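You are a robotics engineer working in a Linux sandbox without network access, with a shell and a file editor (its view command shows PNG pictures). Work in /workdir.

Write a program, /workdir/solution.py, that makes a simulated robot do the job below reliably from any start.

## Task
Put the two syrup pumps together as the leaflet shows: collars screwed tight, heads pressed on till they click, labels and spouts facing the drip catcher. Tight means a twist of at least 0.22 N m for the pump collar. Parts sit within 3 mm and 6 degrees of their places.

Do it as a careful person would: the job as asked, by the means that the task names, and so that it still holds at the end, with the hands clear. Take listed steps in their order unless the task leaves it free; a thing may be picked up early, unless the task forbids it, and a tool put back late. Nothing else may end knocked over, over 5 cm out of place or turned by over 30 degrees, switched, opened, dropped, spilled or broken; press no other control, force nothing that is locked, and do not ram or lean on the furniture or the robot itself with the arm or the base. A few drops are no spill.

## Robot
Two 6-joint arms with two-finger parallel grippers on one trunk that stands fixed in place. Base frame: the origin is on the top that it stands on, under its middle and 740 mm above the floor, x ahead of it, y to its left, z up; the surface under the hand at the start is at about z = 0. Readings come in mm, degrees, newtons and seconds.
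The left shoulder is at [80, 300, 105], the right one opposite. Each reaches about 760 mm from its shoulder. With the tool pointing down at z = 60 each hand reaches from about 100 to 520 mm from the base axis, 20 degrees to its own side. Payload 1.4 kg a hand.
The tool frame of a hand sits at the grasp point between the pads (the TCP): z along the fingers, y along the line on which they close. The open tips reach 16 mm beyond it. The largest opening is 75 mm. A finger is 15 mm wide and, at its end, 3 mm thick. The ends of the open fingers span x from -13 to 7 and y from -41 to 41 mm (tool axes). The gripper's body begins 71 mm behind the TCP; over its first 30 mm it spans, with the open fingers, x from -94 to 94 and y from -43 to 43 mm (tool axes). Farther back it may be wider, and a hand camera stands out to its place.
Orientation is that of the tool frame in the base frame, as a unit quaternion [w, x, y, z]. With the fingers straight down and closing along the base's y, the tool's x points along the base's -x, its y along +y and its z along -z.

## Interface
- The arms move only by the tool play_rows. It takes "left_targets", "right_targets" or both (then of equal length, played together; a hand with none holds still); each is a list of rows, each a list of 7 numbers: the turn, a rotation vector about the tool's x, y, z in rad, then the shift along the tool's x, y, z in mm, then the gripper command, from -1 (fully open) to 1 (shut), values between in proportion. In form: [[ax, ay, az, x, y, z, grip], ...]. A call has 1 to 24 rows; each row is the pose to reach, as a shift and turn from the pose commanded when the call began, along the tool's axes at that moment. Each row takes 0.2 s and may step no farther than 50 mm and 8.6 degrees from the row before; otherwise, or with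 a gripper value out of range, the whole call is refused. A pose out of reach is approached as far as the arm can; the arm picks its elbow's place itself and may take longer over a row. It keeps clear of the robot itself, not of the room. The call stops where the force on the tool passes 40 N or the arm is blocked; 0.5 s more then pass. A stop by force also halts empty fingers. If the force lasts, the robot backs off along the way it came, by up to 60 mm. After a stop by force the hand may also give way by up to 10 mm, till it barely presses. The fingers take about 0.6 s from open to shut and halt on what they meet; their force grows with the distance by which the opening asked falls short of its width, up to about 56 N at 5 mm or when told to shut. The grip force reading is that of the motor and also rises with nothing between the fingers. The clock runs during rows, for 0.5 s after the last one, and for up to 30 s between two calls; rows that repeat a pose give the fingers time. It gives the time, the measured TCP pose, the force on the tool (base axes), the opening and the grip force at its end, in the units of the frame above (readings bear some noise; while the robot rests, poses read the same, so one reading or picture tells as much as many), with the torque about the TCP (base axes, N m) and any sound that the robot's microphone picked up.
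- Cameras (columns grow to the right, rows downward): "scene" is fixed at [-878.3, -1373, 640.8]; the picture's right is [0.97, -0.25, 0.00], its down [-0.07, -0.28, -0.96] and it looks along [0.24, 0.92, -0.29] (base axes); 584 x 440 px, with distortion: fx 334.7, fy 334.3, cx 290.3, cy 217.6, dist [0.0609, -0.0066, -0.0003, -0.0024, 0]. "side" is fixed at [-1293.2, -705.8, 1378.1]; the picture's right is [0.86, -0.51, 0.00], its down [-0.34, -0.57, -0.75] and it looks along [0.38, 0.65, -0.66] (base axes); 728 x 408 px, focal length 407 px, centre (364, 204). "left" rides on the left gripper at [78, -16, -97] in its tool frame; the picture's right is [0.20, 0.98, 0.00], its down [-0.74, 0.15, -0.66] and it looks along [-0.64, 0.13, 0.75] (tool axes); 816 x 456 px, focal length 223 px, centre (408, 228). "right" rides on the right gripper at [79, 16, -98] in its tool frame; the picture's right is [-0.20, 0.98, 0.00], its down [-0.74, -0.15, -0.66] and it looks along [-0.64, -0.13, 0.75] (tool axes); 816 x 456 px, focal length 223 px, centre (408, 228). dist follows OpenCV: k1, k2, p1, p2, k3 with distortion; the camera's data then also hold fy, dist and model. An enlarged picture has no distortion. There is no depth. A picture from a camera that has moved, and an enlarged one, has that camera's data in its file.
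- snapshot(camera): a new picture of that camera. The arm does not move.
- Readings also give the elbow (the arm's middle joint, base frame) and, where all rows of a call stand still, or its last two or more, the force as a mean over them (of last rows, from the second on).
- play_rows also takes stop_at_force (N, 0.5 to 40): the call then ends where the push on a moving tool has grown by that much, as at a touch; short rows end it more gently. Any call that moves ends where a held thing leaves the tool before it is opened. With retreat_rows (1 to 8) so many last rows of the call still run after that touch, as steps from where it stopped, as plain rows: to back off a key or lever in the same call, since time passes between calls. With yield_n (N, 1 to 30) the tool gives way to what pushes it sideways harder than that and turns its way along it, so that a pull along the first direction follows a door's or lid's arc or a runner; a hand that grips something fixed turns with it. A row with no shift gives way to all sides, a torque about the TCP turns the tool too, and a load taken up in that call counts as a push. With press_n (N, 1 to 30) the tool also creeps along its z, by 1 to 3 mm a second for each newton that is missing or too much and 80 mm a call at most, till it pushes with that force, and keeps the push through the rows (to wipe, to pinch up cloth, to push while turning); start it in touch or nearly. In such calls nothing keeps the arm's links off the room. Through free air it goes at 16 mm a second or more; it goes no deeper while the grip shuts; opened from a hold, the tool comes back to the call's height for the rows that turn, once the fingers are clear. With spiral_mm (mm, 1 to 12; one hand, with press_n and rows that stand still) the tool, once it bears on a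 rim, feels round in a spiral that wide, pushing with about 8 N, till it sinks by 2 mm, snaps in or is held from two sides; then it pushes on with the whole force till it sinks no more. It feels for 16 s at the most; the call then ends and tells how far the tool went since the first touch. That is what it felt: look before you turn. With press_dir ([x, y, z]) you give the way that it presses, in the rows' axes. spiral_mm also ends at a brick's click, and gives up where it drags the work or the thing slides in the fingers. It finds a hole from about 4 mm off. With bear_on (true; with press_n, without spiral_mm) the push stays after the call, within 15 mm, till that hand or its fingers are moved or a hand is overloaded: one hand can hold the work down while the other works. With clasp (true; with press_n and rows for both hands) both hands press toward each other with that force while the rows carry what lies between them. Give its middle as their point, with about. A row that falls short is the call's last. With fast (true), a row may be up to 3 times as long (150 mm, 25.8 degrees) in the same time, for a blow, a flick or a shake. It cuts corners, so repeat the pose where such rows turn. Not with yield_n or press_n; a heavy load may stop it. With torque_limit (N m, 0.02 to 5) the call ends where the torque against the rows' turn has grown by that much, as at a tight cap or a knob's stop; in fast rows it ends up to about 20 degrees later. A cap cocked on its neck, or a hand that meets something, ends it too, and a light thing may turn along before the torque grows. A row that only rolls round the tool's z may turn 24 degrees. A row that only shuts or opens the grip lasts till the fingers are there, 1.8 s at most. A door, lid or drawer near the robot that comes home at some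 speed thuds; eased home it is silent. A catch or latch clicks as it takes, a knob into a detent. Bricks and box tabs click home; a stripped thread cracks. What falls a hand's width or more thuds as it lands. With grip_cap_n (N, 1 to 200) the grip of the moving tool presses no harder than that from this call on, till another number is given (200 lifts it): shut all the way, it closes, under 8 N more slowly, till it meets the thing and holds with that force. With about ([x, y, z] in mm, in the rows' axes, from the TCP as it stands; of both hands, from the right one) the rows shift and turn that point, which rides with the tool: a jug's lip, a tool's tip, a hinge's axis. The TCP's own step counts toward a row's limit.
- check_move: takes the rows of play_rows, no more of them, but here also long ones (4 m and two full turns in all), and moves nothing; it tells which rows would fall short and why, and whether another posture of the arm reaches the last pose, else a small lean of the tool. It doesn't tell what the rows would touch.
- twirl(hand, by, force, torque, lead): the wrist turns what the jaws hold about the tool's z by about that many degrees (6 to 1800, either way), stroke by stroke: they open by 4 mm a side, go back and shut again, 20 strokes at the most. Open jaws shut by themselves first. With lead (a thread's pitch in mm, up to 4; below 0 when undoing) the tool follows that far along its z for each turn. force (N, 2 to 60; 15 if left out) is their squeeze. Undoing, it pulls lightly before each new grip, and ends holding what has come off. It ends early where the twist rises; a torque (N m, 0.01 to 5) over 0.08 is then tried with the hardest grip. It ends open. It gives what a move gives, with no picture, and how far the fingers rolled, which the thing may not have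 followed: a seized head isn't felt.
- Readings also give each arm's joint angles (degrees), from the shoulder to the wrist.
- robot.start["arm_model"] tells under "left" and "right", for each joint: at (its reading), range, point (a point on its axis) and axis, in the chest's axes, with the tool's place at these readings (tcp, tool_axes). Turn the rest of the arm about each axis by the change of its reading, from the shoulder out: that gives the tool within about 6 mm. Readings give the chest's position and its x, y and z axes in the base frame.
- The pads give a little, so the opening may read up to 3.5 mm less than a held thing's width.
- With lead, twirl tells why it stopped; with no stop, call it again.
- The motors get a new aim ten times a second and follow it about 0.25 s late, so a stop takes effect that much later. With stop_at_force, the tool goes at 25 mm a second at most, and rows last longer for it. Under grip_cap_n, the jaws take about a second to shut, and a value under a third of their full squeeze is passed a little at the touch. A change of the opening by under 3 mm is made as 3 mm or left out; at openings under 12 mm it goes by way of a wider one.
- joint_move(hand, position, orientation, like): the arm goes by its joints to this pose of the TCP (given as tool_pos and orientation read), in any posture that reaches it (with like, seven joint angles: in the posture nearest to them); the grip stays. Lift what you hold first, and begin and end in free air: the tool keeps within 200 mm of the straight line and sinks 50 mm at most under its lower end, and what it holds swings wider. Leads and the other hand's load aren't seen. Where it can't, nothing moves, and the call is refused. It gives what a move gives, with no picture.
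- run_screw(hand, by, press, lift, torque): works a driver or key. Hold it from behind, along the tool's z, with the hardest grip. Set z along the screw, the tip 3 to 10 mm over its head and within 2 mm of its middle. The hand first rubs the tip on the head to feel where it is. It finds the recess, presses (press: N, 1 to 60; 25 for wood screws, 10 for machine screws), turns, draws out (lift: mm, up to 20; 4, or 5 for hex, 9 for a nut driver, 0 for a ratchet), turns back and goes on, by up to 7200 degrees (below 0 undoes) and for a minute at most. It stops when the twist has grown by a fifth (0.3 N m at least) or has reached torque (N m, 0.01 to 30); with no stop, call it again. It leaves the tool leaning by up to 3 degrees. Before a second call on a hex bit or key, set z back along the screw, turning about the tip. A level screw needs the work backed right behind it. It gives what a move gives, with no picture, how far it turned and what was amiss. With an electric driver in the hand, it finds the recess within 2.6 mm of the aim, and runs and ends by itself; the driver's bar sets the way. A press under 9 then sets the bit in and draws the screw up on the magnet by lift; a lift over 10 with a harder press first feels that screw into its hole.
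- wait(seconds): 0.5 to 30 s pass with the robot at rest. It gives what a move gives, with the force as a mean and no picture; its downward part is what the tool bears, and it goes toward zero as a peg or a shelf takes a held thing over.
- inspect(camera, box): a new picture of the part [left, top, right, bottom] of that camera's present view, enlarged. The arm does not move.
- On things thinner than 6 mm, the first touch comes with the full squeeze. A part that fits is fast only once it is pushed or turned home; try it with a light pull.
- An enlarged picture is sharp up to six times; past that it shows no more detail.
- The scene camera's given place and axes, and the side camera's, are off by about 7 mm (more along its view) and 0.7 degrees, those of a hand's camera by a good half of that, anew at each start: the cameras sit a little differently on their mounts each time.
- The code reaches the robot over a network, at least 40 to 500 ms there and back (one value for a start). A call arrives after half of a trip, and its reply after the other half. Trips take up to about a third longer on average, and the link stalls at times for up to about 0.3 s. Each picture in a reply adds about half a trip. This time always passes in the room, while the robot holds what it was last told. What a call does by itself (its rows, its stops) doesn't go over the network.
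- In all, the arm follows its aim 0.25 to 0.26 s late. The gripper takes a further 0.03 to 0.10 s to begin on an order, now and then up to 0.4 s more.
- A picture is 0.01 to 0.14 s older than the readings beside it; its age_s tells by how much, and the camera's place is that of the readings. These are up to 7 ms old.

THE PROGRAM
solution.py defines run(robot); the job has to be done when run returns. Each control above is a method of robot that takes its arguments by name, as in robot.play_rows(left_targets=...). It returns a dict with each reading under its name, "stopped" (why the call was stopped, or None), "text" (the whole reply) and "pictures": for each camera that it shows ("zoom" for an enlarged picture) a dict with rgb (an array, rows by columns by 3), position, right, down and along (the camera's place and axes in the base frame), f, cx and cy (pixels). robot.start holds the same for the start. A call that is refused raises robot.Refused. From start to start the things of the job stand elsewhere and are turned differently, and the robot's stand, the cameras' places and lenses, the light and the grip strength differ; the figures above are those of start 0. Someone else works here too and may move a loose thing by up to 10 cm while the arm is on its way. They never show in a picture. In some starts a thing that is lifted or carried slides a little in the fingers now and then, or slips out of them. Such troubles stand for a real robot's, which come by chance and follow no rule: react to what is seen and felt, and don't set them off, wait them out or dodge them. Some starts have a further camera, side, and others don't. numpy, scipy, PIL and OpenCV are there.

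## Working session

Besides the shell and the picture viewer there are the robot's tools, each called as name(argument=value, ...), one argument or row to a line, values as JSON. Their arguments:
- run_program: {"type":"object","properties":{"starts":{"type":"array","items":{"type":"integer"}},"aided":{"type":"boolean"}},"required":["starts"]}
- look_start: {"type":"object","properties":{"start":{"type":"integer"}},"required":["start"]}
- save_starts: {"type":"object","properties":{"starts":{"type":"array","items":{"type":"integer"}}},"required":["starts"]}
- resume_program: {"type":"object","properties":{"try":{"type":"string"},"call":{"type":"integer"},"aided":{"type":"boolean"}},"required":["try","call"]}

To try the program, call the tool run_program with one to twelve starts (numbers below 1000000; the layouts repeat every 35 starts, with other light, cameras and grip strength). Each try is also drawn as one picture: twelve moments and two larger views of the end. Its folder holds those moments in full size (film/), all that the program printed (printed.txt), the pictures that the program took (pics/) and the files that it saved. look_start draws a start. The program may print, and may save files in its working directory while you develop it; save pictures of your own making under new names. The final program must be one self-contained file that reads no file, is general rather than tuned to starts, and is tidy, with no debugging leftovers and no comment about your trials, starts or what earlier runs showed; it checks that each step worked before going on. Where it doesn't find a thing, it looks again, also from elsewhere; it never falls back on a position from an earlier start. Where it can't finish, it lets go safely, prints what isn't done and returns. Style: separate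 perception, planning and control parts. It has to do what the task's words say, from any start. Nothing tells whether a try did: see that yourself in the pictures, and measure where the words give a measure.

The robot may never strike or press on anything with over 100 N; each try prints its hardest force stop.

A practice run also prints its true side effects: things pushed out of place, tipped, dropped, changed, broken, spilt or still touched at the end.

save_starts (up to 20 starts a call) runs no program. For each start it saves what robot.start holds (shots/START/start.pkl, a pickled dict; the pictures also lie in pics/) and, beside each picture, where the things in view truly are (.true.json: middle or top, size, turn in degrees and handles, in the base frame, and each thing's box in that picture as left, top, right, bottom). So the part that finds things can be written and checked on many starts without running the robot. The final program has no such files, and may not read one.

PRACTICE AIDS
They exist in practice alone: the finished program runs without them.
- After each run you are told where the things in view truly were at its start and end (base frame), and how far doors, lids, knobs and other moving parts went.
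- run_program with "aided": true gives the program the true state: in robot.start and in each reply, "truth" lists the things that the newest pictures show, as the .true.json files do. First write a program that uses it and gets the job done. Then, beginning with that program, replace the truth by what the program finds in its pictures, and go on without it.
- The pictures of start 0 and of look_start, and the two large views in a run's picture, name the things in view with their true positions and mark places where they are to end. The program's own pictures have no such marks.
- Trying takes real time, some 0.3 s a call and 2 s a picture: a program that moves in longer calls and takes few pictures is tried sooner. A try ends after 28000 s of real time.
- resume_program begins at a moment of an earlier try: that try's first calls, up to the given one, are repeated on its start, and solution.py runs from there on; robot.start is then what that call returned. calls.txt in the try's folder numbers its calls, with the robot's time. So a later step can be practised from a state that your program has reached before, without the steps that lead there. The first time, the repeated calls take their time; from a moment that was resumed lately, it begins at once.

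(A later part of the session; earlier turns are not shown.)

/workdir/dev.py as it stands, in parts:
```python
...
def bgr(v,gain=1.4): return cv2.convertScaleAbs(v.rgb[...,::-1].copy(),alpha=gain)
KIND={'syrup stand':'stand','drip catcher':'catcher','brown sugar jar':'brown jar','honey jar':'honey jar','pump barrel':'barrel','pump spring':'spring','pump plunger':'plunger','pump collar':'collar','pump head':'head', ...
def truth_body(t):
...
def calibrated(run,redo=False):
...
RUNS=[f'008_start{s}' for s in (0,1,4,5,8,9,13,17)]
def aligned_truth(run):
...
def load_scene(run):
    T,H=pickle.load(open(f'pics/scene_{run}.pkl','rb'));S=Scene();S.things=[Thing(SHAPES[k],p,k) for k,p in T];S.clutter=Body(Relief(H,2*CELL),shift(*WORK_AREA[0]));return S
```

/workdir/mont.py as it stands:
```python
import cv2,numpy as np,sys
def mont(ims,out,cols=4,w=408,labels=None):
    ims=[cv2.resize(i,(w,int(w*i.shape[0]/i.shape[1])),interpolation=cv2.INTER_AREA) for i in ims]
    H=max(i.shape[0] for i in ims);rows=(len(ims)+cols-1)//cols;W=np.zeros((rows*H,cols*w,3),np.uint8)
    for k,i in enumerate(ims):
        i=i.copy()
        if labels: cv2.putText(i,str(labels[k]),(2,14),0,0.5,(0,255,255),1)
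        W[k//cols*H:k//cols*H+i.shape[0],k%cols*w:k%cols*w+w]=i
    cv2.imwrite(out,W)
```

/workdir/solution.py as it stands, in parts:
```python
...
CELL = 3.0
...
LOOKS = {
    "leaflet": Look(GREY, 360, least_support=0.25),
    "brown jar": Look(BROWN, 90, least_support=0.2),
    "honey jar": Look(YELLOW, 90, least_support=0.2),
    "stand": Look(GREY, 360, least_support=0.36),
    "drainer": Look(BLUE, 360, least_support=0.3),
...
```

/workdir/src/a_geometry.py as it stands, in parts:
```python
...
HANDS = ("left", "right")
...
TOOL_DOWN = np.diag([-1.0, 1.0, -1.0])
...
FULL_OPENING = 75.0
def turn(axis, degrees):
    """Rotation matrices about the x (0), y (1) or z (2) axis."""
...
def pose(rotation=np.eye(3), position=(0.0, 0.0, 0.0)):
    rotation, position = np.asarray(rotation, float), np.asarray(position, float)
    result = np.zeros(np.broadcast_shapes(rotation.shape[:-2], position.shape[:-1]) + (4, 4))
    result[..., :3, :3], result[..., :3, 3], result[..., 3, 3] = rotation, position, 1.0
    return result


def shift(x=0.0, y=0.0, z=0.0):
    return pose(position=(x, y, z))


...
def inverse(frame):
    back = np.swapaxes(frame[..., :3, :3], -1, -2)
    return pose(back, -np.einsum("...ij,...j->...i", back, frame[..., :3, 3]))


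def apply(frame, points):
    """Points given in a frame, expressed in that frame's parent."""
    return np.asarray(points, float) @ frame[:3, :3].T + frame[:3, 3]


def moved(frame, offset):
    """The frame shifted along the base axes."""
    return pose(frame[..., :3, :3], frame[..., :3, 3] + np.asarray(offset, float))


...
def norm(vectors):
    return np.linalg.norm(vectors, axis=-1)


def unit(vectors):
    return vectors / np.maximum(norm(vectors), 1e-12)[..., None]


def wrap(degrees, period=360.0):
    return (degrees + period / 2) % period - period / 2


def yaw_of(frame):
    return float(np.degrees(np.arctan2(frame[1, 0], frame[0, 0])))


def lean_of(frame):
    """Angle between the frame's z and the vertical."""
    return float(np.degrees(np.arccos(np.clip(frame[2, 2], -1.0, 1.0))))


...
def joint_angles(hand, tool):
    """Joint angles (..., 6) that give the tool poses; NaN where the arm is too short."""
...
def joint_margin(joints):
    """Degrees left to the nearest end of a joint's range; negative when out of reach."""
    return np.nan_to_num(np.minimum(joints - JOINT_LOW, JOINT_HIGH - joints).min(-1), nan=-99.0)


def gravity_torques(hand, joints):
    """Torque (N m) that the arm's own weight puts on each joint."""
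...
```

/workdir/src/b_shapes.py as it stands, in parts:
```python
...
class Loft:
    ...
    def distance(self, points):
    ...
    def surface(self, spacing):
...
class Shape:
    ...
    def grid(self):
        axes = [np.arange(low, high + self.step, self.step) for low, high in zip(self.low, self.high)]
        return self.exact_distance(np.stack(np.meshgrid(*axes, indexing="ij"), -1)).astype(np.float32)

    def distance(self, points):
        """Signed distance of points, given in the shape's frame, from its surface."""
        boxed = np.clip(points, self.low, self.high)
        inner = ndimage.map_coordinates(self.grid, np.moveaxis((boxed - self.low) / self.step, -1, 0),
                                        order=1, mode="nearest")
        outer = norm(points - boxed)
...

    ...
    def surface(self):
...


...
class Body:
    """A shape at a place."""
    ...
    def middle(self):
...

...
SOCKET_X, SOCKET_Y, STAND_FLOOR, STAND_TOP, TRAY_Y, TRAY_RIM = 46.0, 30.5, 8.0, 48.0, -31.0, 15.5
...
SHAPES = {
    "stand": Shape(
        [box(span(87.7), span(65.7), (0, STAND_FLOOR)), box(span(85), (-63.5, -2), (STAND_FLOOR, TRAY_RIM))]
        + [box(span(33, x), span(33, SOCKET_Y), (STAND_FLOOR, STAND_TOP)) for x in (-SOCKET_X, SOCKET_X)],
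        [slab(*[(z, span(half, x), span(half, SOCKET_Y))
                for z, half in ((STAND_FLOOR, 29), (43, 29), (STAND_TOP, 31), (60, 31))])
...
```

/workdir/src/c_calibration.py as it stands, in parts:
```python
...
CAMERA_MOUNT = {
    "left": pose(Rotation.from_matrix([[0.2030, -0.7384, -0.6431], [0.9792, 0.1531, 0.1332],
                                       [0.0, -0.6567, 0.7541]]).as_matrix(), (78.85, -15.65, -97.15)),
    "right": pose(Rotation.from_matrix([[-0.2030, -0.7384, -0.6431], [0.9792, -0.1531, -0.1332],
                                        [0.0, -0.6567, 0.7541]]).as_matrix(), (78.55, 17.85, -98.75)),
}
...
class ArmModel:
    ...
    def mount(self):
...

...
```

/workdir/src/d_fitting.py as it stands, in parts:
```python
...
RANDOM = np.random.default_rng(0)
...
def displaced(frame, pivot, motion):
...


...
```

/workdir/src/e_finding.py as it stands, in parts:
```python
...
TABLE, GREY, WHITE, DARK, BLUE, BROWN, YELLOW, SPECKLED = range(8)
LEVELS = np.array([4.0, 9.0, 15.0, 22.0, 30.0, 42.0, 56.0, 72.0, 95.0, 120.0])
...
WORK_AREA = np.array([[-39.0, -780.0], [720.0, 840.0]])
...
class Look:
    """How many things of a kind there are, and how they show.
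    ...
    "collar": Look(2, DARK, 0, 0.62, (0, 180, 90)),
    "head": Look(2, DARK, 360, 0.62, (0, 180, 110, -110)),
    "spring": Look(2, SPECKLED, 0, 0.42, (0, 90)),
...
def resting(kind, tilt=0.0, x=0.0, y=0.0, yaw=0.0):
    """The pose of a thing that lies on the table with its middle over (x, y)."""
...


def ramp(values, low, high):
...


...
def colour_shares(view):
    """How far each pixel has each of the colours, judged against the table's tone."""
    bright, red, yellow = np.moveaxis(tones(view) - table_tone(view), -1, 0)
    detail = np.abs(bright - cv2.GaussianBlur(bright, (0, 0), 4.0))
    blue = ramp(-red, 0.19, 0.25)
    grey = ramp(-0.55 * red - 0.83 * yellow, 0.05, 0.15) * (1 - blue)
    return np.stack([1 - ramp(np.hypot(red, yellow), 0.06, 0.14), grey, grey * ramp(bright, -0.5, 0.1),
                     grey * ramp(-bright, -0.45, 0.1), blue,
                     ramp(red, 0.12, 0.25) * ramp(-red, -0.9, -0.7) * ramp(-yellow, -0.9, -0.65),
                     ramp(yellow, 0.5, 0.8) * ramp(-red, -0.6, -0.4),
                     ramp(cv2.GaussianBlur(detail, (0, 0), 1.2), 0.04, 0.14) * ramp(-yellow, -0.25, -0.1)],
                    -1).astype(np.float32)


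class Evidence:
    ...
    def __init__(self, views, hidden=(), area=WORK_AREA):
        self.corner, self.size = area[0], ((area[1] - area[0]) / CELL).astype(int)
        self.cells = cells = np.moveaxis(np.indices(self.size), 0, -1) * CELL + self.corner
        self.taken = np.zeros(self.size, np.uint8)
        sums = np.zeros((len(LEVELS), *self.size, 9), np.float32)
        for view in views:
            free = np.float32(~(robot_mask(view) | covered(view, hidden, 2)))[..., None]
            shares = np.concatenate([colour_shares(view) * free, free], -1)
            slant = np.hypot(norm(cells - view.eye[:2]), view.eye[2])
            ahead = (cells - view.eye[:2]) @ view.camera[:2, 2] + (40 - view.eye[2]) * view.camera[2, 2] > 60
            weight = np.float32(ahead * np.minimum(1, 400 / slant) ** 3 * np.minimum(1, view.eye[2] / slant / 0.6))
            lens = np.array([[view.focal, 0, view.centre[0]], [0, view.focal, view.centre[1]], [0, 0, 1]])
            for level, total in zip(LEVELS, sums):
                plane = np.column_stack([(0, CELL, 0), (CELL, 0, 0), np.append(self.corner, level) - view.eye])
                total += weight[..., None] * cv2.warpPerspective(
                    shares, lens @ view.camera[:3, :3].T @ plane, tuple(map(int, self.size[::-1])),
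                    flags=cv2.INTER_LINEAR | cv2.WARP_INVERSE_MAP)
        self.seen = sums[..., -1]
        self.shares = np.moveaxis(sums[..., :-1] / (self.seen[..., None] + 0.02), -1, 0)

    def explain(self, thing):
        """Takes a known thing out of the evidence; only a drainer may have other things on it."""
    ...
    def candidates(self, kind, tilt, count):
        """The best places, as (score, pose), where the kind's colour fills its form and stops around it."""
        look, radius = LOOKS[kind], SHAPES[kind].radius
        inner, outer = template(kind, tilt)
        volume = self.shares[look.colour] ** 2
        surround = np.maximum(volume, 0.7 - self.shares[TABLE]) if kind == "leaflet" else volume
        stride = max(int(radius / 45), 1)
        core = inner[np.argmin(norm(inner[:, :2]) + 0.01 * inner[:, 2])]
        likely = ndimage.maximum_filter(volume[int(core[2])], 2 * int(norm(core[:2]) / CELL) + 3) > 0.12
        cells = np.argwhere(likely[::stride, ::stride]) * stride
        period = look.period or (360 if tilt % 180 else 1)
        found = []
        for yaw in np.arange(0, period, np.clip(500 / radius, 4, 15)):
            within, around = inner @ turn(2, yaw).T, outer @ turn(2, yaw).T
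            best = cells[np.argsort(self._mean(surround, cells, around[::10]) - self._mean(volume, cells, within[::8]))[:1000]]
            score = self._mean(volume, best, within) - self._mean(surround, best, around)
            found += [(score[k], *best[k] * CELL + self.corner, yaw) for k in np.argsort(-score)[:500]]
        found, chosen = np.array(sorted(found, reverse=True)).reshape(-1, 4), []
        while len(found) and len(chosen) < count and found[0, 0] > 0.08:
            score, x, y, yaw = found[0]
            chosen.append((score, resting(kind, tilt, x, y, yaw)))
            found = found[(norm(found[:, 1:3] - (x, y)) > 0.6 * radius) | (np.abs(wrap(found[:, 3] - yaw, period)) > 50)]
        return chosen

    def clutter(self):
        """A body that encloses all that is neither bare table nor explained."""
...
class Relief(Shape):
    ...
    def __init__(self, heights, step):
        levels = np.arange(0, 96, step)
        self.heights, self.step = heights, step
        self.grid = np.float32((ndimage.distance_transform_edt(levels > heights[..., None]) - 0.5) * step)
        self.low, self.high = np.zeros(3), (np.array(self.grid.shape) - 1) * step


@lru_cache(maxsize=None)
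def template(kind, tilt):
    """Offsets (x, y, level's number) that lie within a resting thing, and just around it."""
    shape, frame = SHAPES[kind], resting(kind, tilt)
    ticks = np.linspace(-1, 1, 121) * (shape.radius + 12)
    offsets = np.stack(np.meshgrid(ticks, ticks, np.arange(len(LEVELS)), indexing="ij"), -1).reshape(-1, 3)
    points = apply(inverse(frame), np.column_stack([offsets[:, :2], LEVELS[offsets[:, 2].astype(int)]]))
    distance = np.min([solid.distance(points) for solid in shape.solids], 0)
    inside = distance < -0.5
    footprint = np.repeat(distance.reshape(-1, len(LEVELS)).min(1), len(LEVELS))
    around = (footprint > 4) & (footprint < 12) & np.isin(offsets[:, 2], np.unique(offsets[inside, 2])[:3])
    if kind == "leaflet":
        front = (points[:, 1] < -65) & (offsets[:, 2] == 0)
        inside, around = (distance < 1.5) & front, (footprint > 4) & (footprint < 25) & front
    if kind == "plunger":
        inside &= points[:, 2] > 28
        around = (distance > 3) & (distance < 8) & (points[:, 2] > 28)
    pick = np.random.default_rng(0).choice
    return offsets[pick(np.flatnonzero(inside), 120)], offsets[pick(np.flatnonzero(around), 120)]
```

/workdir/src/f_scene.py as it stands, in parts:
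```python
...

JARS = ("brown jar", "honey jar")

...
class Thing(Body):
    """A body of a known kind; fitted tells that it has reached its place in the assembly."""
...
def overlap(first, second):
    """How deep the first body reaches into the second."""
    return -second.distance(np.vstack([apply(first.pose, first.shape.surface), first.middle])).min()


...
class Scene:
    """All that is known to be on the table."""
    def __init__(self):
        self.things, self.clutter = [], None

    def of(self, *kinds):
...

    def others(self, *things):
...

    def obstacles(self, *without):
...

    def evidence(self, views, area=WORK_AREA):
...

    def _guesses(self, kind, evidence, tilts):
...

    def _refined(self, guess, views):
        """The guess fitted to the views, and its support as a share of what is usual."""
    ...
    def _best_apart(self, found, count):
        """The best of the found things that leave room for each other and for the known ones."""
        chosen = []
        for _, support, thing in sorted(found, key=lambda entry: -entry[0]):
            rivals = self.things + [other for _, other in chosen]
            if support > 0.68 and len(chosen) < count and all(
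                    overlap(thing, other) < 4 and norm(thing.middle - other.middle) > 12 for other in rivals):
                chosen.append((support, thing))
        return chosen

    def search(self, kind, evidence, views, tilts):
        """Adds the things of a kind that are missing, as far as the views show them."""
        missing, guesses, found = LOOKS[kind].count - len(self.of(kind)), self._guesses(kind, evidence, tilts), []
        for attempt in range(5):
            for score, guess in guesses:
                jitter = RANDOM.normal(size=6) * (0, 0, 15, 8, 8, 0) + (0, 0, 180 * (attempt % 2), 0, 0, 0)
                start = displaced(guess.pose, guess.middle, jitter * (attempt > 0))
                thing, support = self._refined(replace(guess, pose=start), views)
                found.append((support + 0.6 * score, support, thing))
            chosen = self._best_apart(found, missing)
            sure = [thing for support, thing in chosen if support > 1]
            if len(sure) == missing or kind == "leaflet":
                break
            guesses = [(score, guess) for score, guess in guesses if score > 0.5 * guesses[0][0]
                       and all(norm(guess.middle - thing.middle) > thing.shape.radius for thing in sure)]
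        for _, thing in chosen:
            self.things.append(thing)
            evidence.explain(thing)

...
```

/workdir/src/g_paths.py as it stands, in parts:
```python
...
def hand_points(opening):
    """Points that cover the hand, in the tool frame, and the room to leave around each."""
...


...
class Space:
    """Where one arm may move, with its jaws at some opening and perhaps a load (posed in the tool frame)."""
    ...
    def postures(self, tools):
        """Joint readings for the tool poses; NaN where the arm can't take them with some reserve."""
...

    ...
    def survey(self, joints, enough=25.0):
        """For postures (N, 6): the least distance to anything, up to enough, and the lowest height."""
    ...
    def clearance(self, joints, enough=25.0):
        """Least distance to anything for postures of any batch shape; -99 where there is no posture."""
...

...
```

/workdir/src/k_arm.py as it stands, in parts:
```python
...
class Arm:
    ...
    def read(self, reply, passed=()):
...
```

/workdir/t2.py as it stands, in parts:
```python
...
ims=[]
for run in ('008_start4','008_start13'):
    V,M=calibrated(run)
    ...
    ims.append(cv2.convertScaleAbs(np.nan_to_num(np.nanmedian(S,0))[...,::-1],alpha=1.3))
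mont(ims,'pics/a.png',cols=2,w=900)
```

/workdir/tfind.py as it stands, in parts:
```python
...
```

```bash
cd /workdir && cat > t.py <<'E'
exec(open('dev.py').read())
ims=[]
for run,kind in [('008_start9','head'),('008_start1','head'),('008_start8','brown jar'),('008_start8','spring'),('008_start0','spring'),('008_start17','spring'),('008_start5','spring')]:
    V,M=calibrated(run);G,B=aligned_truth(run);S=load_scene(run)
    T=[b for k,b in B if k==kind];T.sort(key=lambda b:-min(norm(b.middle-o.middle) for o in S.of(kind)));b=T[0]
    keep=[t for t in S.things if list(LOOKS).index(t.kind)<list(LOOKS).index(kind)];S.things=keep;E=S.evidence(V);s=''
    for sc,th in S._guesses(kind,E,LOOKS[kind].tilts[:1]):
        t2,su=S._refined(th,V)
        s+=' | %.2f %.2f d%.0f y%.0f'%(sc,su,norm(th.pose[:3,3]-b.pose[:3,3]),wrap(yaw_of(th.pose)-yaw_of(b.pose)))
    print(run,kind,'true %.2f'%S._refined(Thing(b.shape,b.pose,kind),V)[1],s)
    c=((b.middle[:2]-E.corner)/CELL).astype(int);vol=np.pad(E.shares[LOOKS[kind].colour],((0,0),(20,20),(20,20)))
    ims+=[np.dstack([np.uint8(255*vol[l,c[0]:c[0]+40,c[1]:c[1]+40][::-1,::-1]**2)]*3).repeat(5,0).repeat(5,1) for l in range(6)]
mont(ims,'pics/a.png',6,160)
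E
python3 t.py
```

```text
008_start9 head true 1.22  | 0.54 1.23 d515 y-126 | 0.50 0.43 d303 y-90 | 0.50 0.37 d247 y148 | 0.49 0.31 d258 y-53 | 0.48 0.38 d369 y-114 | 0.47 0.42 d303 y-28 | 0.46 0.38 d307 y58 | 0.45 0.35 d241 y-40 | 0.44 0.50 d304 y119 | 0.42 0.31 d274 y-77
008_start1 head true 1.18  | 0.54 1.18 d277 y-149 | 0.52 0.36 d806 y-26 | 0.50 0.38 d807 y36 | 0.48 0.33 d811 y122 | 0.46 0.81 d277 y146 | 0.46 0.91 d277 y-38 | 0.45 0.45 d802 y-177 | 0.44 0.36 d843 y48 | 0.44 0.49 d1196 y36 | 0.43 0.32 d844 y109
008_start8 brown jar true 1.31  | 0.42 1.04 d9 y142 | 0.26 0.85 d1059 y167 | 0.20 0.87 d980 y-141 | 0.18 0.96 d485 y161 | 0.17 0.40 d820 y167 | 0.16 0.97 d436 y142 | 0.16 0.70 d1017 y-129
008_start8 spring true 1.24  | 0.78 1.32 d337 y161 | 0.77 1.38 d183 y161 | 0.75 0.84 d192 y161 | 0.74 1.34 d463 y161 | 0.73 0.63 d483 y161 | 0.73 1.19 d2 y161 | 0.63 0.74 d325 y161 | 0.62 0.84 d644 y161 | 0.62 0.75 d500 y161 | 0.62 0.79 d724 y161
008_start0 spring true 1.24  | 0.76 1.36 d414 y-5 | 0.75 1.33 d130 y-5 | 0.70 1.10 d513 y-5 | 0.70 0.55 d699 y-5 | 0.66 0.73 d842 y-5 | 0.65 1.25 d3 y-5 | 0.64 0.91 d1020 y-5 | 0.60 0.56 d840 y-5 | 0.57 0.71 d374 y-5 | 0.56 0.64 d701 y-5
008_start17 spring true 1.36  | 0.77 1.34 d611 y23 | 0.74 1.36 d636 y23 | 0.68 1.29 d4 y23 | 0.66 0.76 d771 y23 | 0.63 0.62 d911 y23 | 0.63 0.88 d1164 y23 | 0.61 1.24 d290 y23 | 0.60 0.76 d1083 y23 | 0.60 0.00 d666 y23 | 0.59 0.84 d945 y23
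008_start5 spring true 1.39  | 0.79 1.41 d701 y-162 | 0.77 1.38 d649 y-162 | 0.76 1.38 d173 y-162 | 0.71 1.39 d2 y-162 | 0.67 0.70 d900 y-162 | 0.66 0.00 d758 y-162 | 0.64 0.00 d135 y-162 | 0.61 0.65 d302 y-162 | 0.61 0.73 d1065 y-162 | 0.58 0.61 d1035 y-162
```

View /workdir/pics/a.png

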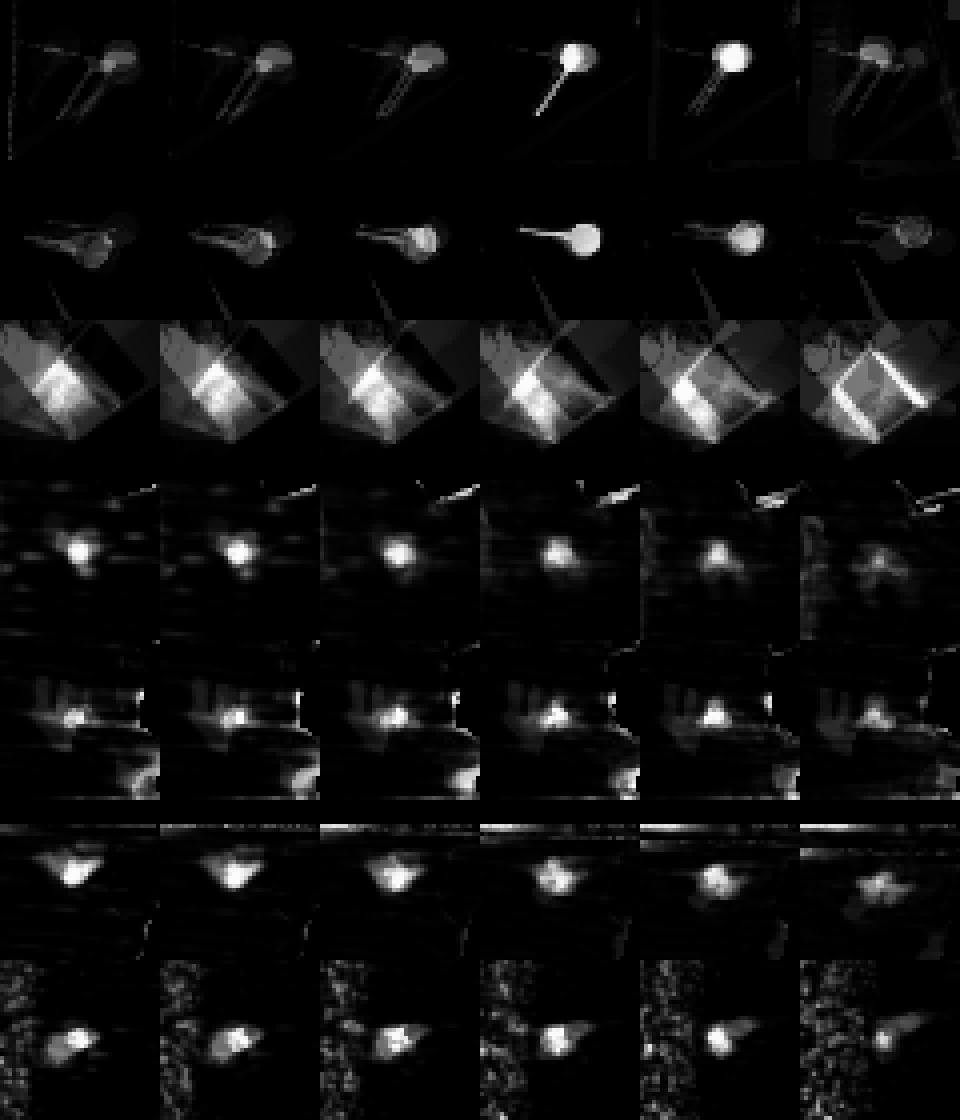

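```bash
cd /workdir && python3 - <<'E'
s=open('src/e_finding.py').read()
s=s.replace("ramp(-yellow, -0.25, -0.1)],","ramp(-yellow, -0.25, -0.1) * (1 - blue)],")
s=s.replace('''(self.seen[..., None] + 0.02), -1, 0)
''','''(self.seen[..., None] + 0.02), -1, 0)
        self.ground = self.shares[TABLE] + self.shares[BLUE]
''')
s=s.replace('''np.maximum(volume, 0.7 - self.shares[TABLE]) if kind == "leaflet" else volume''','''np.maximum(volume, 0.7 - self.ground)''')
s=s.replace('"head": Look(2, DARK,','"head": Look(2, GREY,')
s=s.replace('''    pick = np.random''','''    if kind == "head" and tilt == 0:
        spout_level = LEVELS[offsets[:, 2].astype(int)] == 22
        inside, around = inside & spout_level, (distance > 3) & (distance < 10) & spout_level
    pick = np.random''')
open('src/e_finding.py','w').write(s)
s=open('src/f_scene.py').read()
a=s.index('        missing, guesses, found');b=s.index('        for _, thing in chosen:')
s=s[:a]+'''        look, guesses, found = LOOKS[kind], self._guesses(kind, evidence, tilts), []
        missing = look.count - len(self.of(kind))
        for attempt, share in enumerate((0, 1 / 2, 1 / 4, 3 / 4, 0, 1 / 2)):
            for score, guess in guesses:
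                jitter = RANDOM.normal(size=6) * (0, 0, 3, 2, 2, 0) * attempt + (0, 0, share * look.period, 0, 0, 0)
                pivot = guess.pose[:3, 3] if kind == "head" else guess.middle
                thing, support = self._refined(replace(guess, pose=displaced(guess.pose, pivot, jitter)), views)
                found.append((support + 0.6 * score, support, thing))
            chosen = self._best_apart(found, missing)
            sure = [thing for support, thing in chosen if support > 1]
            if kind == "leaflet" or (len(sure) == missing and kind not in JARS):
                break
            guesses = guesses[:1] if sure and kind in JARS else [
                (score, guess) for score, guess in guesses if score > 0.5 * guesses[0][0]
                and all(norm(guess.middle - thing.middle) > thing.shape.radius for thing in sure)]
'''+s[b:]
s=s.replace('''overlap(thing, other) < 4 and norm(thing.middle - other.middle) > 12 for other in rivals''','''overlap(thing, other) < 4 for other in rivals''')
s=s.replace('''    """How deep the first body reaches into the second."""
    return -second.distance(np.vstack([apply(first.pose, first.shape.surface), first.middle])).min()''','''    """How deep the first body reaches into the second, taken without its hollows."""
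    if norm(first.middle - second.middle) > first.shape.radius + second.shape.radius:
        return 0.0
    points = apply(inverse(second.pose), np.vstack([apply(first.pose, first.shape.surface), first.middle]))
    return -min(solid.distance(points).min() for solid in second.shape.solids)''')
s=s.replace('''            rivals = self.things + [other for _, other in chosen]
''','''            rivals = [other for other in self.things if (thing.kind, other.kind) != ("plunger", "drainer")]
            rivals += [other for _, other in chosen]
''')
open('src/f_scene.py','w').write(s)
E
export OMP_NUM_THREADS=1; python3 tfind.py 0 4 & python3 tfind.py 4 8; wait
```

```text
008_start8 35s  |leafl (589,-670,-90) (607,383,-90) |brown 1.5 [2.0:1.0 5.3:0.0 4.4:0.0 0.0:0.0] |honey 1.2 [0.0:0.0 2.9:0.0 5.0:0.0 1.5:0.0] |drain 1.0 0.9 |stand 0.4/-0 |catch 0.3 |barre 0.8 1.8 |plung 0.6 0.5 |colla 0.6 0.8 |head 0.8/1 0.7/-1 |sprin 1.0 0.6
008_start0 65s  |leafl (535,237,-90) (527,-766,-92) |brown 2.2 [0.0:0.0 1.0:0.0 0.8:0.0 3.4:0.0] |honey 1.0 [4.1:0.8 0.0:0.0 0.0:0.0 4.9:0.0] |drain 3.7 1.3 |stand 1.2/0 |catch 0.6 |barre 2.9 1.6 |plung 0.8 0.7 |colla 1.5 0.7 |head 0.9/0 1.2/1 |sprin 1.2 0.9
008_start9 35s  |leafl (592,175,-90) (583,-789,-90) |brown 0.9 [0.0:0.0 1.0:0.0 0.8:0.1 3.1:0.0] |honey 4.1 [3.1:1.0 7.4:0.0 3.8:0.0 0.0:0.0] |drain 3.6 2.0 |stand 2.0/-0 |catch 3.0 |barre 2.2 4.4 |plung 3.7 2.7 |colla 2.9 2.1 |head 1.9/0 3.5/1 |sprin 3.4 4.8
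008_start1 33s  |leafl (559,179,-85) (603,-791,-91) |brown 1.9 [1.0:0.9 2.0:0.0 3.0:0.0 2.0:0.0] |honey 1.5 [0.0:0.0 4.0:0.0 2.4:0.0 0.9:0.0] |drain 0.5 0.7 |stand 0.5/-0 |catch 0.2 |barre 1.8 1.6 |plung 1.2 1.0 |colla 0.4 0.9 |head 0.7/-1 0.7/-1 |sprin 1.2 1.0
008_start13 34s  |leafl (610,160,-89) (731,-742,-178) |brown 2.6 [1.6:1.0 2.6:0.0 3.0:0.0 0.0:0.0] |honey 1.3 [1.0:0.7 0.0:0.0 3.3:0.0 3.2:0.0] |drain 1.1 0.7 |stand 0.6/0 |catch 1.0 |barre 2.0 1.8 |plung 1.1 2.0 |colla 1.1 1.9 |head 1.4/0 1.3/-0 |sprin 1.0 1.5
008_start4 29s  |leafl (610,-466,-90) (619,590,-88) |brown 1.7 [0.0:0.0 0.0:0.0 4.0:0.3 4.5:0.0] |honey 2.2 [0.0:0.0 2.7:0.0 6.8:0.0 2.0:0.0] |drain 2.1 1.1 |stand 0.7/-0 |catch 0.7 |barre 0.8 2.3 |plung 0.6 0.6 |colla 1.3 2.0 |head 1.3/0 1.2/-0 |sprin 0.9 1.7
008_start17 31s  |leafl (587,-672,-91) (606,374,-90) |brown 0.7 [1.5:1.0 4.0:0.0 0.9:0.1 0.8:0.0] |honey 2.3 [0.9:0.9 0.9:0.0 3.2:0.0 0.2:0.0] |drain 1.3 (196,373,114) |stand 0.7/0 |catch 0.6 |barre 1.6 1.1 |plung 1.6 0.5 |colla 0.3 0.9 |head 1.2/0 0.8/-1 |sprin 0.6 0.6
008_start5 32s  |leafl (597,287,-91) (587,-670,-90) |brown 3.6 [0.0:0.0 3.4:0.0 2.8:0.0 1.0:0.0] |honey 1.7 [1.4:0.9 0.0:0.0 2.5:0.0 3.6:0.0] |drain 2.3 2.1 |stand 2.1/-0 |catch 2.2 |barre 1.8 2.8 |plung 1.9 1.8 |colla 1.8 1.2 |head 2.7/0 2.3/-0 |sprin 2.5 3.5
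```

```bash
cd /workdir
cat > src/h_grasps.py <<'E'
# ======================================================================================
# Planning: grasps, ways to a part's place, and places to look from
# ======================================================================================

PAD = np.array([-3.0, 0.0, 8.0])
SPARE_OPENING, APPROACH, LIFT, REGRASP_COST = 16.0, 55.0, 25.0, 3.0
ALL_ROUND, ALL_TILTS = range(0, 360, 15), range(-30, 100, 10)


@dataclass(frozen=True)
class Hold:
    """A place on a part where the pads may close, in the part's frame.

    The pads' middle is at least at height, and the fingertips reach down to lowest at most. The hand
    comes from any of the turns about the part's z, tilted from that axis by any of the tilts.
    """
    width: float
    height: float
    lowest: float
    turns: tuple = ALL_ROUND
    tilts: tuple = ALL_TILTS
    offsets: tuple = (0,)
    cost: float = 0.0
    for_fitting: bool = True


JAR_HOLDS = [Hold(56, 98, 0, (0, 90, 180, 270)), Hold(32.2, 0, 121, cost=1.2)]
HOLDS = {
    "catcher": [Hold(53.2, 8, 3.5, (0, 180), range(-30, 50, 10), (-40, -20, 0, 20, 40))],
    "brown jar": JAR_HOLDS,
    "honey jar": JAR_HOLDS,
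    "barrel": [Hold(32.4, 119.5, 0, tilts=range(50, 135, 5)),
               Hold(22, 72, 0, tilts=range(60, 125, 10), cost=1.0, for_fitting=False)],
    "spring": [Hold(14, 0, 14, tilts=range(-30, 130, 10))],
    "plunger": [Hold(8, 0, 50, tilts=range(-30, 130, 10))],
    "collar": [Hold(42, 16, 10, tilts=range(-30, 220, 10))],
    "head": [Hold(28, 20, 11, tilts=range(-30, 220, 10))],
}


@dataclass(frozen=True, eq=False)
class Grasp:
    """A tool pose in a part's frame. Grasps of one family differ only by the part's symmetry."""
    pose: np.ndarray
    hold: Hold
    family: int
    cost: float

    @property
    def opening(self):
        return min(self.hold.width + SPARE_OPENING + 4 * (self.hold.width > 50), FULL_OPENING)


def grasp_pose(height, azimuth, tilt, offset=0.0):
    """The tool pose that puts the pads' middle on a point of a part's x-z plane."""
    return pose(turn(2, azimuth)) @ shift(offset, 0, height) @ pose(turn(1, -np.asarray(tilt)) @ TOOL_DOWN) @ shift(*-PAD)


def tip_depth(tilt):
    """How far the fingertips reach below the pads' middle."""
    return 10 * abs(np.sin(np.radians(tilt))) + 8 * np.cos(np.radians(tilt))


@lru_cache(maxsize=None)
def grasps_of(kind):
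    """All grasps of a kind in which the hand touches the part with its pads alone."""
    period, families, grasps = 360 if kind in JARS else LOOKS[kind].period, {}, []
    for hold in HOLDS[kind]:
        shut, room = hand_points(round(hold.width + 1))
        wide = hand_points(round(hold.width + SPARE_OPENING))[0]
        points = np.vstack([shut] + [wide - (0, 0, back) for back in (0, 12, 24)])
        for azimuth, tilt, offset in itertools.product(hold.turns, hold.tilts, hold.offsets):
            frame = grasp_pose(max(hold.height, hold.lowest + tip_depth(tilt)), azimuth, tilt, offset)
            if (SHAPES[kind].distance(apply(frame, points)) - np.tile(room, 4) * (points[:, 2] < -70)).min() > -0.3:
                family = families.setdefault((hold, tilt, offset, period and azimuth % period), len(families))
                grasps.append(Grasp(frame, hold, family, hold.cost + abs(offset) / 60))
    return grasps


@dataclass
class Place:
    """Where a part is to rest; it is let go at drop above that, and brought down from rise above it."""
    pose: np.ndarray
    drop: float = 0.0
    rise: float = LIFT
    final: bool = False


@dataclass
class Move:
    """One carrying of a part: with which hand and grasp, and to which place."""
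    hand: str
    grasp: Grasp
    place: Place


def posture_cost(hand, joints):
    """How unwelcome postures are: near a joint's end, stretched, in the wrist's dead point or loose at the shoulder."""
    slack = 1 - ramp(np.abs(gravity_torques(hand, np.nan_to_num(joints))[..., 1]), 0.6, 1.5)
    return (3 * (1 - ramp(joint_margin(joints), 2, 14)) ** 2 + 2 * (1 - ramp(joints[..., 2], 24, 50)) ** 2
            + 3 * ramp(np.abs(joints[..., 4] - 90), 50, 88) ** 2 + 0.5 * slack)


def crowding_cost(space, joints):
    """How unwelcome postures (N, stations, 6) are for their nearness to things and to the table."""
    least, lowest = (values.reshape(joints.shape[:2]).min(1) for values in space.survey(joints.reshape(-1, 6), 12.0))
    cost = 4 * (1 - ramp(least, 0, 12)) ** 2 + 2 * (1 - ramp(lowest, 1, 4)) ** 2
    return np.where((least > 0.8) & (lowest > 1.0), cost, np.inf)


def hidden_from(eyes, point, occluders):
    """Which eyes can't see a point."""
    probes = point + (eyes[:, None] - point) * np.linspace(0.1, 1, 24)[:, None]
    near = [other for other in occluders if norm(other.middle - point) < other.shape.radius + 300]
    return np.any([np.zeros(len(eyes), bool)] + [other.distance(probes).min(1) < 1 for other in near], 0)


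class Planner:
    """Chooses how to bring one thing to its place, by way of free spots on the table if need be."""

    def __init__(self, scene, models, thing):
        self.scene, self.models, self.thing = scene, models, thing
        self.grasps, self.obstacles = grasps_of(thing.kind), scene.obstacles(thing)
        self.frames = np.array([grasp.pose for grasp in self.grasps])
        self.families = np.array([grasp.family for grasp in self.grasps])
        self.openings = np.array([grasp.opening for grasp in self.grasps])

    def costs(self, place, hand):
        """For each grasp: the cost of gripping, or letting go of, the thing at a place."""
        tools = moved(place.pose @ self.frames, (0, 0, place.drop))
        stations = np.stack([tools, tools @ shift(z=-APPROACH / 2), tools @ shift(z=-APPROACH),
                             moved(tools, (0, 0, place.rise - place.drop))], 1)
        usable = (np.abs(tools[:, 2, 1]) < 0.27) & (joint_margin(joint_angles(hand, tools)) > -3)
        usable &= [grasp.hold.for_fitting or not place.final for grasp in self.grasps]
        costs = np.full(len(tools), np.inf)
        for opening in np.unique(self.openings[usable]):
            space = Space(self.models[hand], self.obstacles, opening, floor=-99.0)
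            index = np.flatnonzero(usable & (self.openings == opening))
            joints = space.postures(stations[index])
            smooth = np.abs(joints - joints[:, :1]).max((1, 2)) < 50
            index, joints = index[smooth], joints[smooth]
            if len(index):
                costs[index] = posture_cost(hand, joints).max(1) + crowding_cost(space, joints)
        index = np.flatnonzero(np.isfinite(costs))
        if not place.final:
            eyes = (stations[index, 2] @ CAMERA_MOUNT[hand])[:, :3, 3]
            occluders = [other for other in self.scene.others(self.thing) if other.kind != "drainer"]
            costs[index] += 2.0 * hidden_from(eyes, apply(place.pose, self.thing.shape.middle), occluders)
        return costs + 3 * np.abs(tools[:, 2, 1]) + 0.4 * (1 + tools[:, 2, 2])

    def _options(self, place):
        """For each hand and family: the least cost at a place, and the grasp that has it."""
        least = np.full((2, self.families.max() + 1), np.inf)
        which = np.zeros(least.shape, int)
        for row, hand in enumerate(HANDS):
            costs = self.costs(place, hand) + [grasp.cost / 2 for grasp in self.grasps]
            for index in np.argsort(-costs):
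                least[row, self.families[index]], which[row, self.families[index]] = costs[index], index
        return least, which

    def free_spots(self, turning):
        """Resting places for the thing with room around them, in no order."""
        kind, (low, high) = self.thing.kind, self.scene.extent
        for _ in range(3000):
            tilt = RANDOM.choice(LOOKS[kind].tilts) if turning else LOOKS[kind].tilts[0]
            body = Body(self.thing.shape, resting(kind, tilt, *RANDOM.uniform(low, high), RANDOM.uniform(0, 360)))
            points = apply(body.pose, body.shape.surface[::4])
            if all(other.distance(points).min() > 24 for other in self.obstacles
                   if norm(other.middle - body.middle) < other.shape.radius + body.shape.radius + 24):
                yield Place(body.pose)

    def _move(self, start, end, place):
        total = start[0] + end[0]
        row, family = np.unravel_index(np.argmin(total), total.shape)
        taken, left = self.grasps[start[1][row, family]], self.grasps[end[1][row, family]]
        return total.min(), Move(HANDS[row], taken, replace(place, pose=place.pose @ left.pose @ inverse(taken.pose)))

    def next_move(self, goal, shunned=None):
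        """The first move of the cheapest way to the goal, or None. A shunned move's like is avoided."""
        start, end = self._options(Place(self.thing.pose)), self._options(goal)
        if shunned:
            start[0][HANDS.index(shunned.hand), shunned.grasp.family] += REGRASP_COST
        best, stops = self._move(start, end, goal), []
        if not (np.isfinite(start[0]).any() and np.isfinite(end[0]).any()):
            return None
        overturned = self.thing.kind != "barrel" and lean_of(self.thing.pose) > 30
        for count, spot in enumerate(self.free_spots(overturned)):
            if best[0] < start[0].min() + end[0].min() + REGRASP_COST + count / 12 or count > 150:
                break
            options = self._options(spot)
            (before, move), after = self._move(start, options, spot), (options[0] + end[0]).min()
            ways = [(before + after + REGRASP_COST, move)]
            for other_before, other_move, other_options, other_after in stops:
                between = (options[0] + other_options[0]).min() + 2 * REGRASP_COST
                ways += [(before + between + other_after, move), (other_before + between + after, other_move)]
            best = min([best] + ways, key=lambda way: way[0])
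            stops.append((before, move, options, after))
        return best[1] if np.isfinite(best[0]) else None


def viewpoints(space, start, point, occluders, facing=None, distance=200.0, elevations=(20, 70)):
    """Postures from which the camera shows a point, the most convenient first.

    facing is a level direction from the point toward the camera, if that matters.
    """
    count, hand = 1500, space.model.hand
    azimuth = RANDOM.uniform(0, 360, count) if facing is None else (
        np.degrees(np.arctan2(facing[1], facing[0])) + RANDOM.uniform(-60, 60, count))
    sight = (turn(2, azimuth) @ turn(1, -90 - RANDOM.uniform(*elevations, count)) @ turn(2, RANDOM.uniform(0, 360, count)))
    off_middle = turn(1, RANDOM.uniform(-25, 25, count)) @ turn(0, -RANDOM.uniform(14, 26, count))
    cameras = pose(sight @ off_middle, point - sight[..., 2] * distance * RANDOM.uniform(0.85, 1.3, (count, 1)))
    joints = space.postures(cameras @ inverse(space.model.mount()))
    keep = np.flatnonzero(np.isfinite(joints).all(1))
    keep = keep[~hidden_from(cameras[keep, :3, 3], point, occluders)]
    keep = keep[space.clearance(joints[keep]) > 20]
    costs = posture_cost(hand, joints[keep]) + np.abs(joints[keep] - start).max(1) / 80
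    if facing is not None:
        costs += 4 * (1 + unit(sight[keep, :2, 2]) @ facing[:2])
    return [(costs[k], joints[keep[k]]) for k in np.argsort(costs)[:6]]
E
cat >> src/f_scene.py <<'E'
        places = np.array([thing.middle[:2] for thing in self.things if thing.kind in HOLDS] + [[150, 0], [400, 0]])
        self.extent = np.array([[120, places[:, 1].min()], [min(places[:, 0].max(), 520), places[:, 1].max()]])
E
sed -i 's/self.things, self.clutter = \[\], None/self.things, self.clutter, self.extent = [], None, None/' src/f_scene.py
cat >> dev.py <<'E'
_ls=load_scene
def load_scene(run):
    S=_ls(run);p=np.array([t.middle[:2] for t in S.things if t.kind in HOLDS]);S.extent=np.array([[120,p[:,1].min()],[520,p[:,1].max()]]);return S
E
cat > t.py <<'E'
exec(open('dev.py').read())
for k in HOLDS:
    t=time.time();g=grasps_of(k);print(k,len(g),max(x.family for x in g)+1,'%.1fs'%(time.time()-t))
def tilt(g): return np.degrees(np.arccos(-g.pose[2,2]))
for run in RUNS[int(sys.argv[1]):int(sys.argv[2])]:
    V,M=calibrated(run);G,B=aligned_truth(run);S=load_scene(run);st=S.of('stand')[0].pose
    for j in JARS:
        th=S.of(j)[0];c=[b for k,b in B if k==j][0];th.pose=th.pose@pose(turn(2,90*round(wrap(yaw_of(c.pose)-yaw_of(th.pose))/90)))
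    J=[st@shift(x,SOCKET_Y,8) for x in(-46,46)]
    jobs=[('catcher',Place(st@shift(0,TRAY_Y-12,15.5),0,25,True))]+[(k,Place(j,0,55,True)) for k,j in zip(JARS,J)]
    for k,z,d,r in(('barrel',16,6,130),('spring',81,56,80),('plunger',111,0,50),('collar',126,0,72),('head',174,0,25)): jobs+=[(k,Place(j@shift(z=z),d,r,True)) for j in J]
    s=run
    for k,goal in jobs:
        th=min([t for t in S.of(k) if not t.fitted],key=lambda t:norm(t.middle-goal.pose[:3,3]));s+=' |'+k[:3]
        for it in range(4):
            t=time.time();P=Planner(S,M,th);m=P.next_move(goal)
            if m is None: s+=' NONE';break
            i=P.grasps.index(m.grasp)
            s+=' %s%.0f(%.1f,%.0fs)'%(m.hand[0],tilt(m.grasp),P.costs(Place(th.pose),m.hand)[i]+P.costs(m.place,m.hand)[i],time.time()-t);th.pose=m.place.pose
            if m.place.final: break
        th.pose=goal.pose@shift(0,12*(k=='catcher'),-7.5*(k=='catcher'));th.fitted=True
    print(s,flush=True)
E
export OMP_NUM_THREADS=1; python3 t.py 0 4 | grep 008 & python3 t.py 4 8; wait
```

```text
catcher 80 40 0.1s
brown jar 364 364 0.3s
honey jar 364 364 0.2s
barrel 576 24 0.4s
spring 384 16 0.2s
plunger 384 16 0.2s
collar 600 25 0.3s
head 240 240 0.3sTraceback (most recent call last):
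  File "/workdir/t.py", line 16, in <module>
    t=time.time();P=Planner(S,M,th);m=P.next_move(goal)
                                      ~~~~~~~~~~~^^^^^^
  File "/workdir/src/h_grasps.py", line 180, in next_move
    start, end = self._options(Place(self.thing.pose)), self._options(goal)
                 ~~~~~~~~~~~~~^^^^^^^^^^^^^^^^^^^^^^^^
  File "/workdir/src/h_grasps.py", line 156, in _options
    costs = self.costs(place, hand) + [grasp.cost / 2 for grasp in self.grasps]
            ~~~~~~~~~~^^^^^^^^^^^^^
  File "/workdir/src/h_grasps.py", line 143, in costs
    costs[index] = posture_cost(hand, joints).max(1) + crowding_cost(space, joints)
                                                       ~~~~~~~~~~~~~^^^^^^^^^^^^^^^
  File "/workdir/src/h_grasps.py", line 106, in crowding_cost
    least, lowest = (values.reshape(joints.shape[:2]).min(1) for values in space.survey(joints.reshape(-1, 6), 12.0))
                                                                           ~~~~~~~~~~~~^^^^^^^^^^^^^^^^^^^^^^^^^^^^^
  File "/workdir/src/g_paths.py", line 52, in survey
    body_low, body_high = body.bounds
                          ^^^^^^^^^^^
  File "/workdir/src/b_shapes.py", line 187, in bounds
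    return self.middle - reach, self.middle + reach
           ^^^^^^^^^^^
  File "/workdir/src/b_shapes.py", line 182, in middle
    return apply(self.pose, self.shape.middle)
                            ^^^^^^^^^^^^^^^^^
AttributeError: 'Relief' object has no attribute 'middle'
Traceback (most recent call last):
  File "/workdir/t.py", line 16, in <module>
    t=time.time();P=Planner(S,M,th);m=P.next_move(goal)
                                      ~~~~~~~~~~~^^^^^^
  File "/workdir/src/h_grasps.py", line 180, in next_move
    start, end = self._options(Place(self.thing.pose)), self._options(goal)
                 ~~~~~~~~~~~~~^^^^^^^^^^^^^^^^^^^^^^^^
  File "/workdir/src/h_grasps.py", line 156, in _options
    costs = self.costs(place, hand) + [grasp.cost / 2 for grasp in self.grasps]
            ~~~~~~~~~~^^^^^^^^^^^^^
  File "/workdir/src/h_grasps.py", line 143, in costs
    costs[index] = posture_cost(hand, joints).max(1) + crowding_cost(space, joints)
                                                       ~~~~~~~~~~~~~^^^^^^^^^^^^^^^
  File "/workdir/src/h_grasps.py", line 106, in crowding_cost
    least, lowest = (values.reshape(joints.shape[:2]).min(1) for values in space.survey(joints.reshape(-1, 6), 12.0))
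                                                                           ~~~~~~~~~~~~^^^^^^^^^^^^^^^^^^^^^^^^^^^^^
  File "/workdir/src/g_paths.py", line 52, in survey
    body_low, body_high = body.bounds
                          ^^^^^^^^^^^
  File "/workdir/src/b_shapes.py", line 187, in bounds
    return self.middle - reach, self.middle + reach
           ^^^^^^^^^^^
  File "/workdir/src/b_shapes.py", line 182, in middle
    return apply(self.pose, self.shape.middle)
                            ^^^^^^^^^^^^^^^^^
AttributeError: 'Relief' object has no attribute 'middle'
```

```bash
cd /workdir && python3 - <<'E'
s=open('src/e_finding.py').read()
s=s.replace('''(np.array(self.grid.shape) - 1) * step
''','''(np.array(self.grid.shape) - 1) * step
        self.middle, self.radius = self.high / 2, norm(self.high) / 2
''')
open('src/e_finding.py','w').write(s)
E
cp t.py tplan.py; cat > t2.py <<'E'
exec(open('dev.py').read())
ims=[]
for run in RUNS:
    S=load_scene(run);im=cv2.applyColorMap(np.uint8((S.clutter.shape.heights+1)*4),cv2.COLORMAP_JET).repeat(3,0).repeat(3,1)
    for t in S.things:
        for p in apply(t.pose,t.shape.surface):
            c=((p[:2]-WORK_AREA[0])/2).astype(int)
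            if (c>=0).all() and (c<im.shape[:2]).all(): im[c[0],c[1]]=255
    ims.append(im[::-1,::-1].copy())
mont(ims,'pics/a.png',2,810,RUNS)
E
export OMP_NUM_THREADS=1; python3 t2.py; python3 t.py 0 4 | grep 008 & python3 t.py 4 8 | grep 008; wait
```

```text
008_start8 |cat NONE |bro l30(0.1,0s) |hon l40(0.2,1s) r50(0.3,0s) |bar l60(1.3,0s) |bar NONE |spr l30(1.6,0s) |spr l30(1.6,1s) |plu l30(1.1,0s) |plu l30(0.1,0s) |col l30(0.1,0s) |col l50(0.3,0s) |hea l30(0.2,0s) |hea l50(0.8,0s)
008_start9 |cat NONE |bro l20(0.1,1s) r40(0.5,0s) |hon r30(0.1,0s) |bar l75(0.8,0s) |bar NONE |spr r50(2.1,0s) |spr r30(1.7,0s) |plu l30(0.1,0s) |plu r30(0.2,0s) |col r50(0.3,0s) |col l40(0.3,0s) |hea l0(0.0,1s) l30(0.2,0s) |hea r40(0.2,0s)
008_start13 |cat NONE |bro l60(0.8,0s) |hon r50(0.4,0s) |bar NONE |bar NONE |spr l30(1.7,1s) |spr r30(1.6,0s) |plu l40(0.2,0s) |plu l50(0.3,0s) |col r50(0.7,0s) |col r50(0.3,0s) |hea l40(0.8,0s) |hea r40(0.7,1s) l50(0.3,0s)
008_start17 |cat NONE |bro l30(0.2,0s) |hon l20(0.1,0s) |bar NONE |bar NONE |spr l40(1.8,0s) |spr l30(1.6,0s) |plu l30(0.1,0s) |plu r60(0.5,0s) |col l30(0.1,0s) |col l40(0.2,0s) |hea r30(0.1,0s) l30(0.2,0s) |hea l40(0.2,0s)
008_start0 |cat NONE |bro r40(0.2,1s) r30(0.2,0s) |hon r40(0.2,0s) |bar l90(2.4,0s) |bar r85(3.0,0s) |spr l30(1.6,0s) |spr r50(2.1,1s) |plu r50(1.2,0s) |plu r50(0.3,0s) |col l30(0.2,1s) |col l40(0.7,1s) |hea l30(0.4,0s) |hea r0(0.1,0s) r30(0.1,0s)
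008_start1 |cat NONE |bro l20(0.8,1s) r40(0.2,0s) |hon r30(0.3,1s) r40(0.3,0s) |bar l120(0.3,0s) l70(0.7,0s) |bar l95(3.5,0s) |spr r30(1.7,1s) |spr r40(2.0,0s) |plu r30(0.1,0s) |plu r50(0.3,0s) |col r30(0.1,0s) |col l0(0.0,1s) r50(0.3,1s) |hea r50(0.3,0s) |hea NONE
008_start4 |cat NONE |bro l30(0.1,0s) l40(0.2,0s) |hon l30(0.1,1s) l50(0.4,0s) |bar l75(0.8,0s) |bar NONE |spr l30(1.6,0s) |spr l30(1.6,0s) |plu l30(0.9,0s) |plu l30(0.1,0s) |col l30(0.1,0s) |col l30(0.1,0s) |hea l40(0.2,0s) |hea l0(0.1,0s) l30(0.2,0s)
008_start5 |cat NONE |bro l20(2.3,1s) l20(0.1,0s) |hon l40(0.4,0s) |bar l55(0.8,0s) |bar r130(0.7,1s) r95(1.2,0s) |spr l30(1.8,0s) |spr l30(1.7,0s) |plu l30(0.9,0s) |plu l30(0.1,0s) |col l30(0.1,0s) |col l50(0.4,0s) |hea l20(0.3,1s) l40(0.9,0s) |hea r30(0.4,1s) l40(0.2,0s)
```

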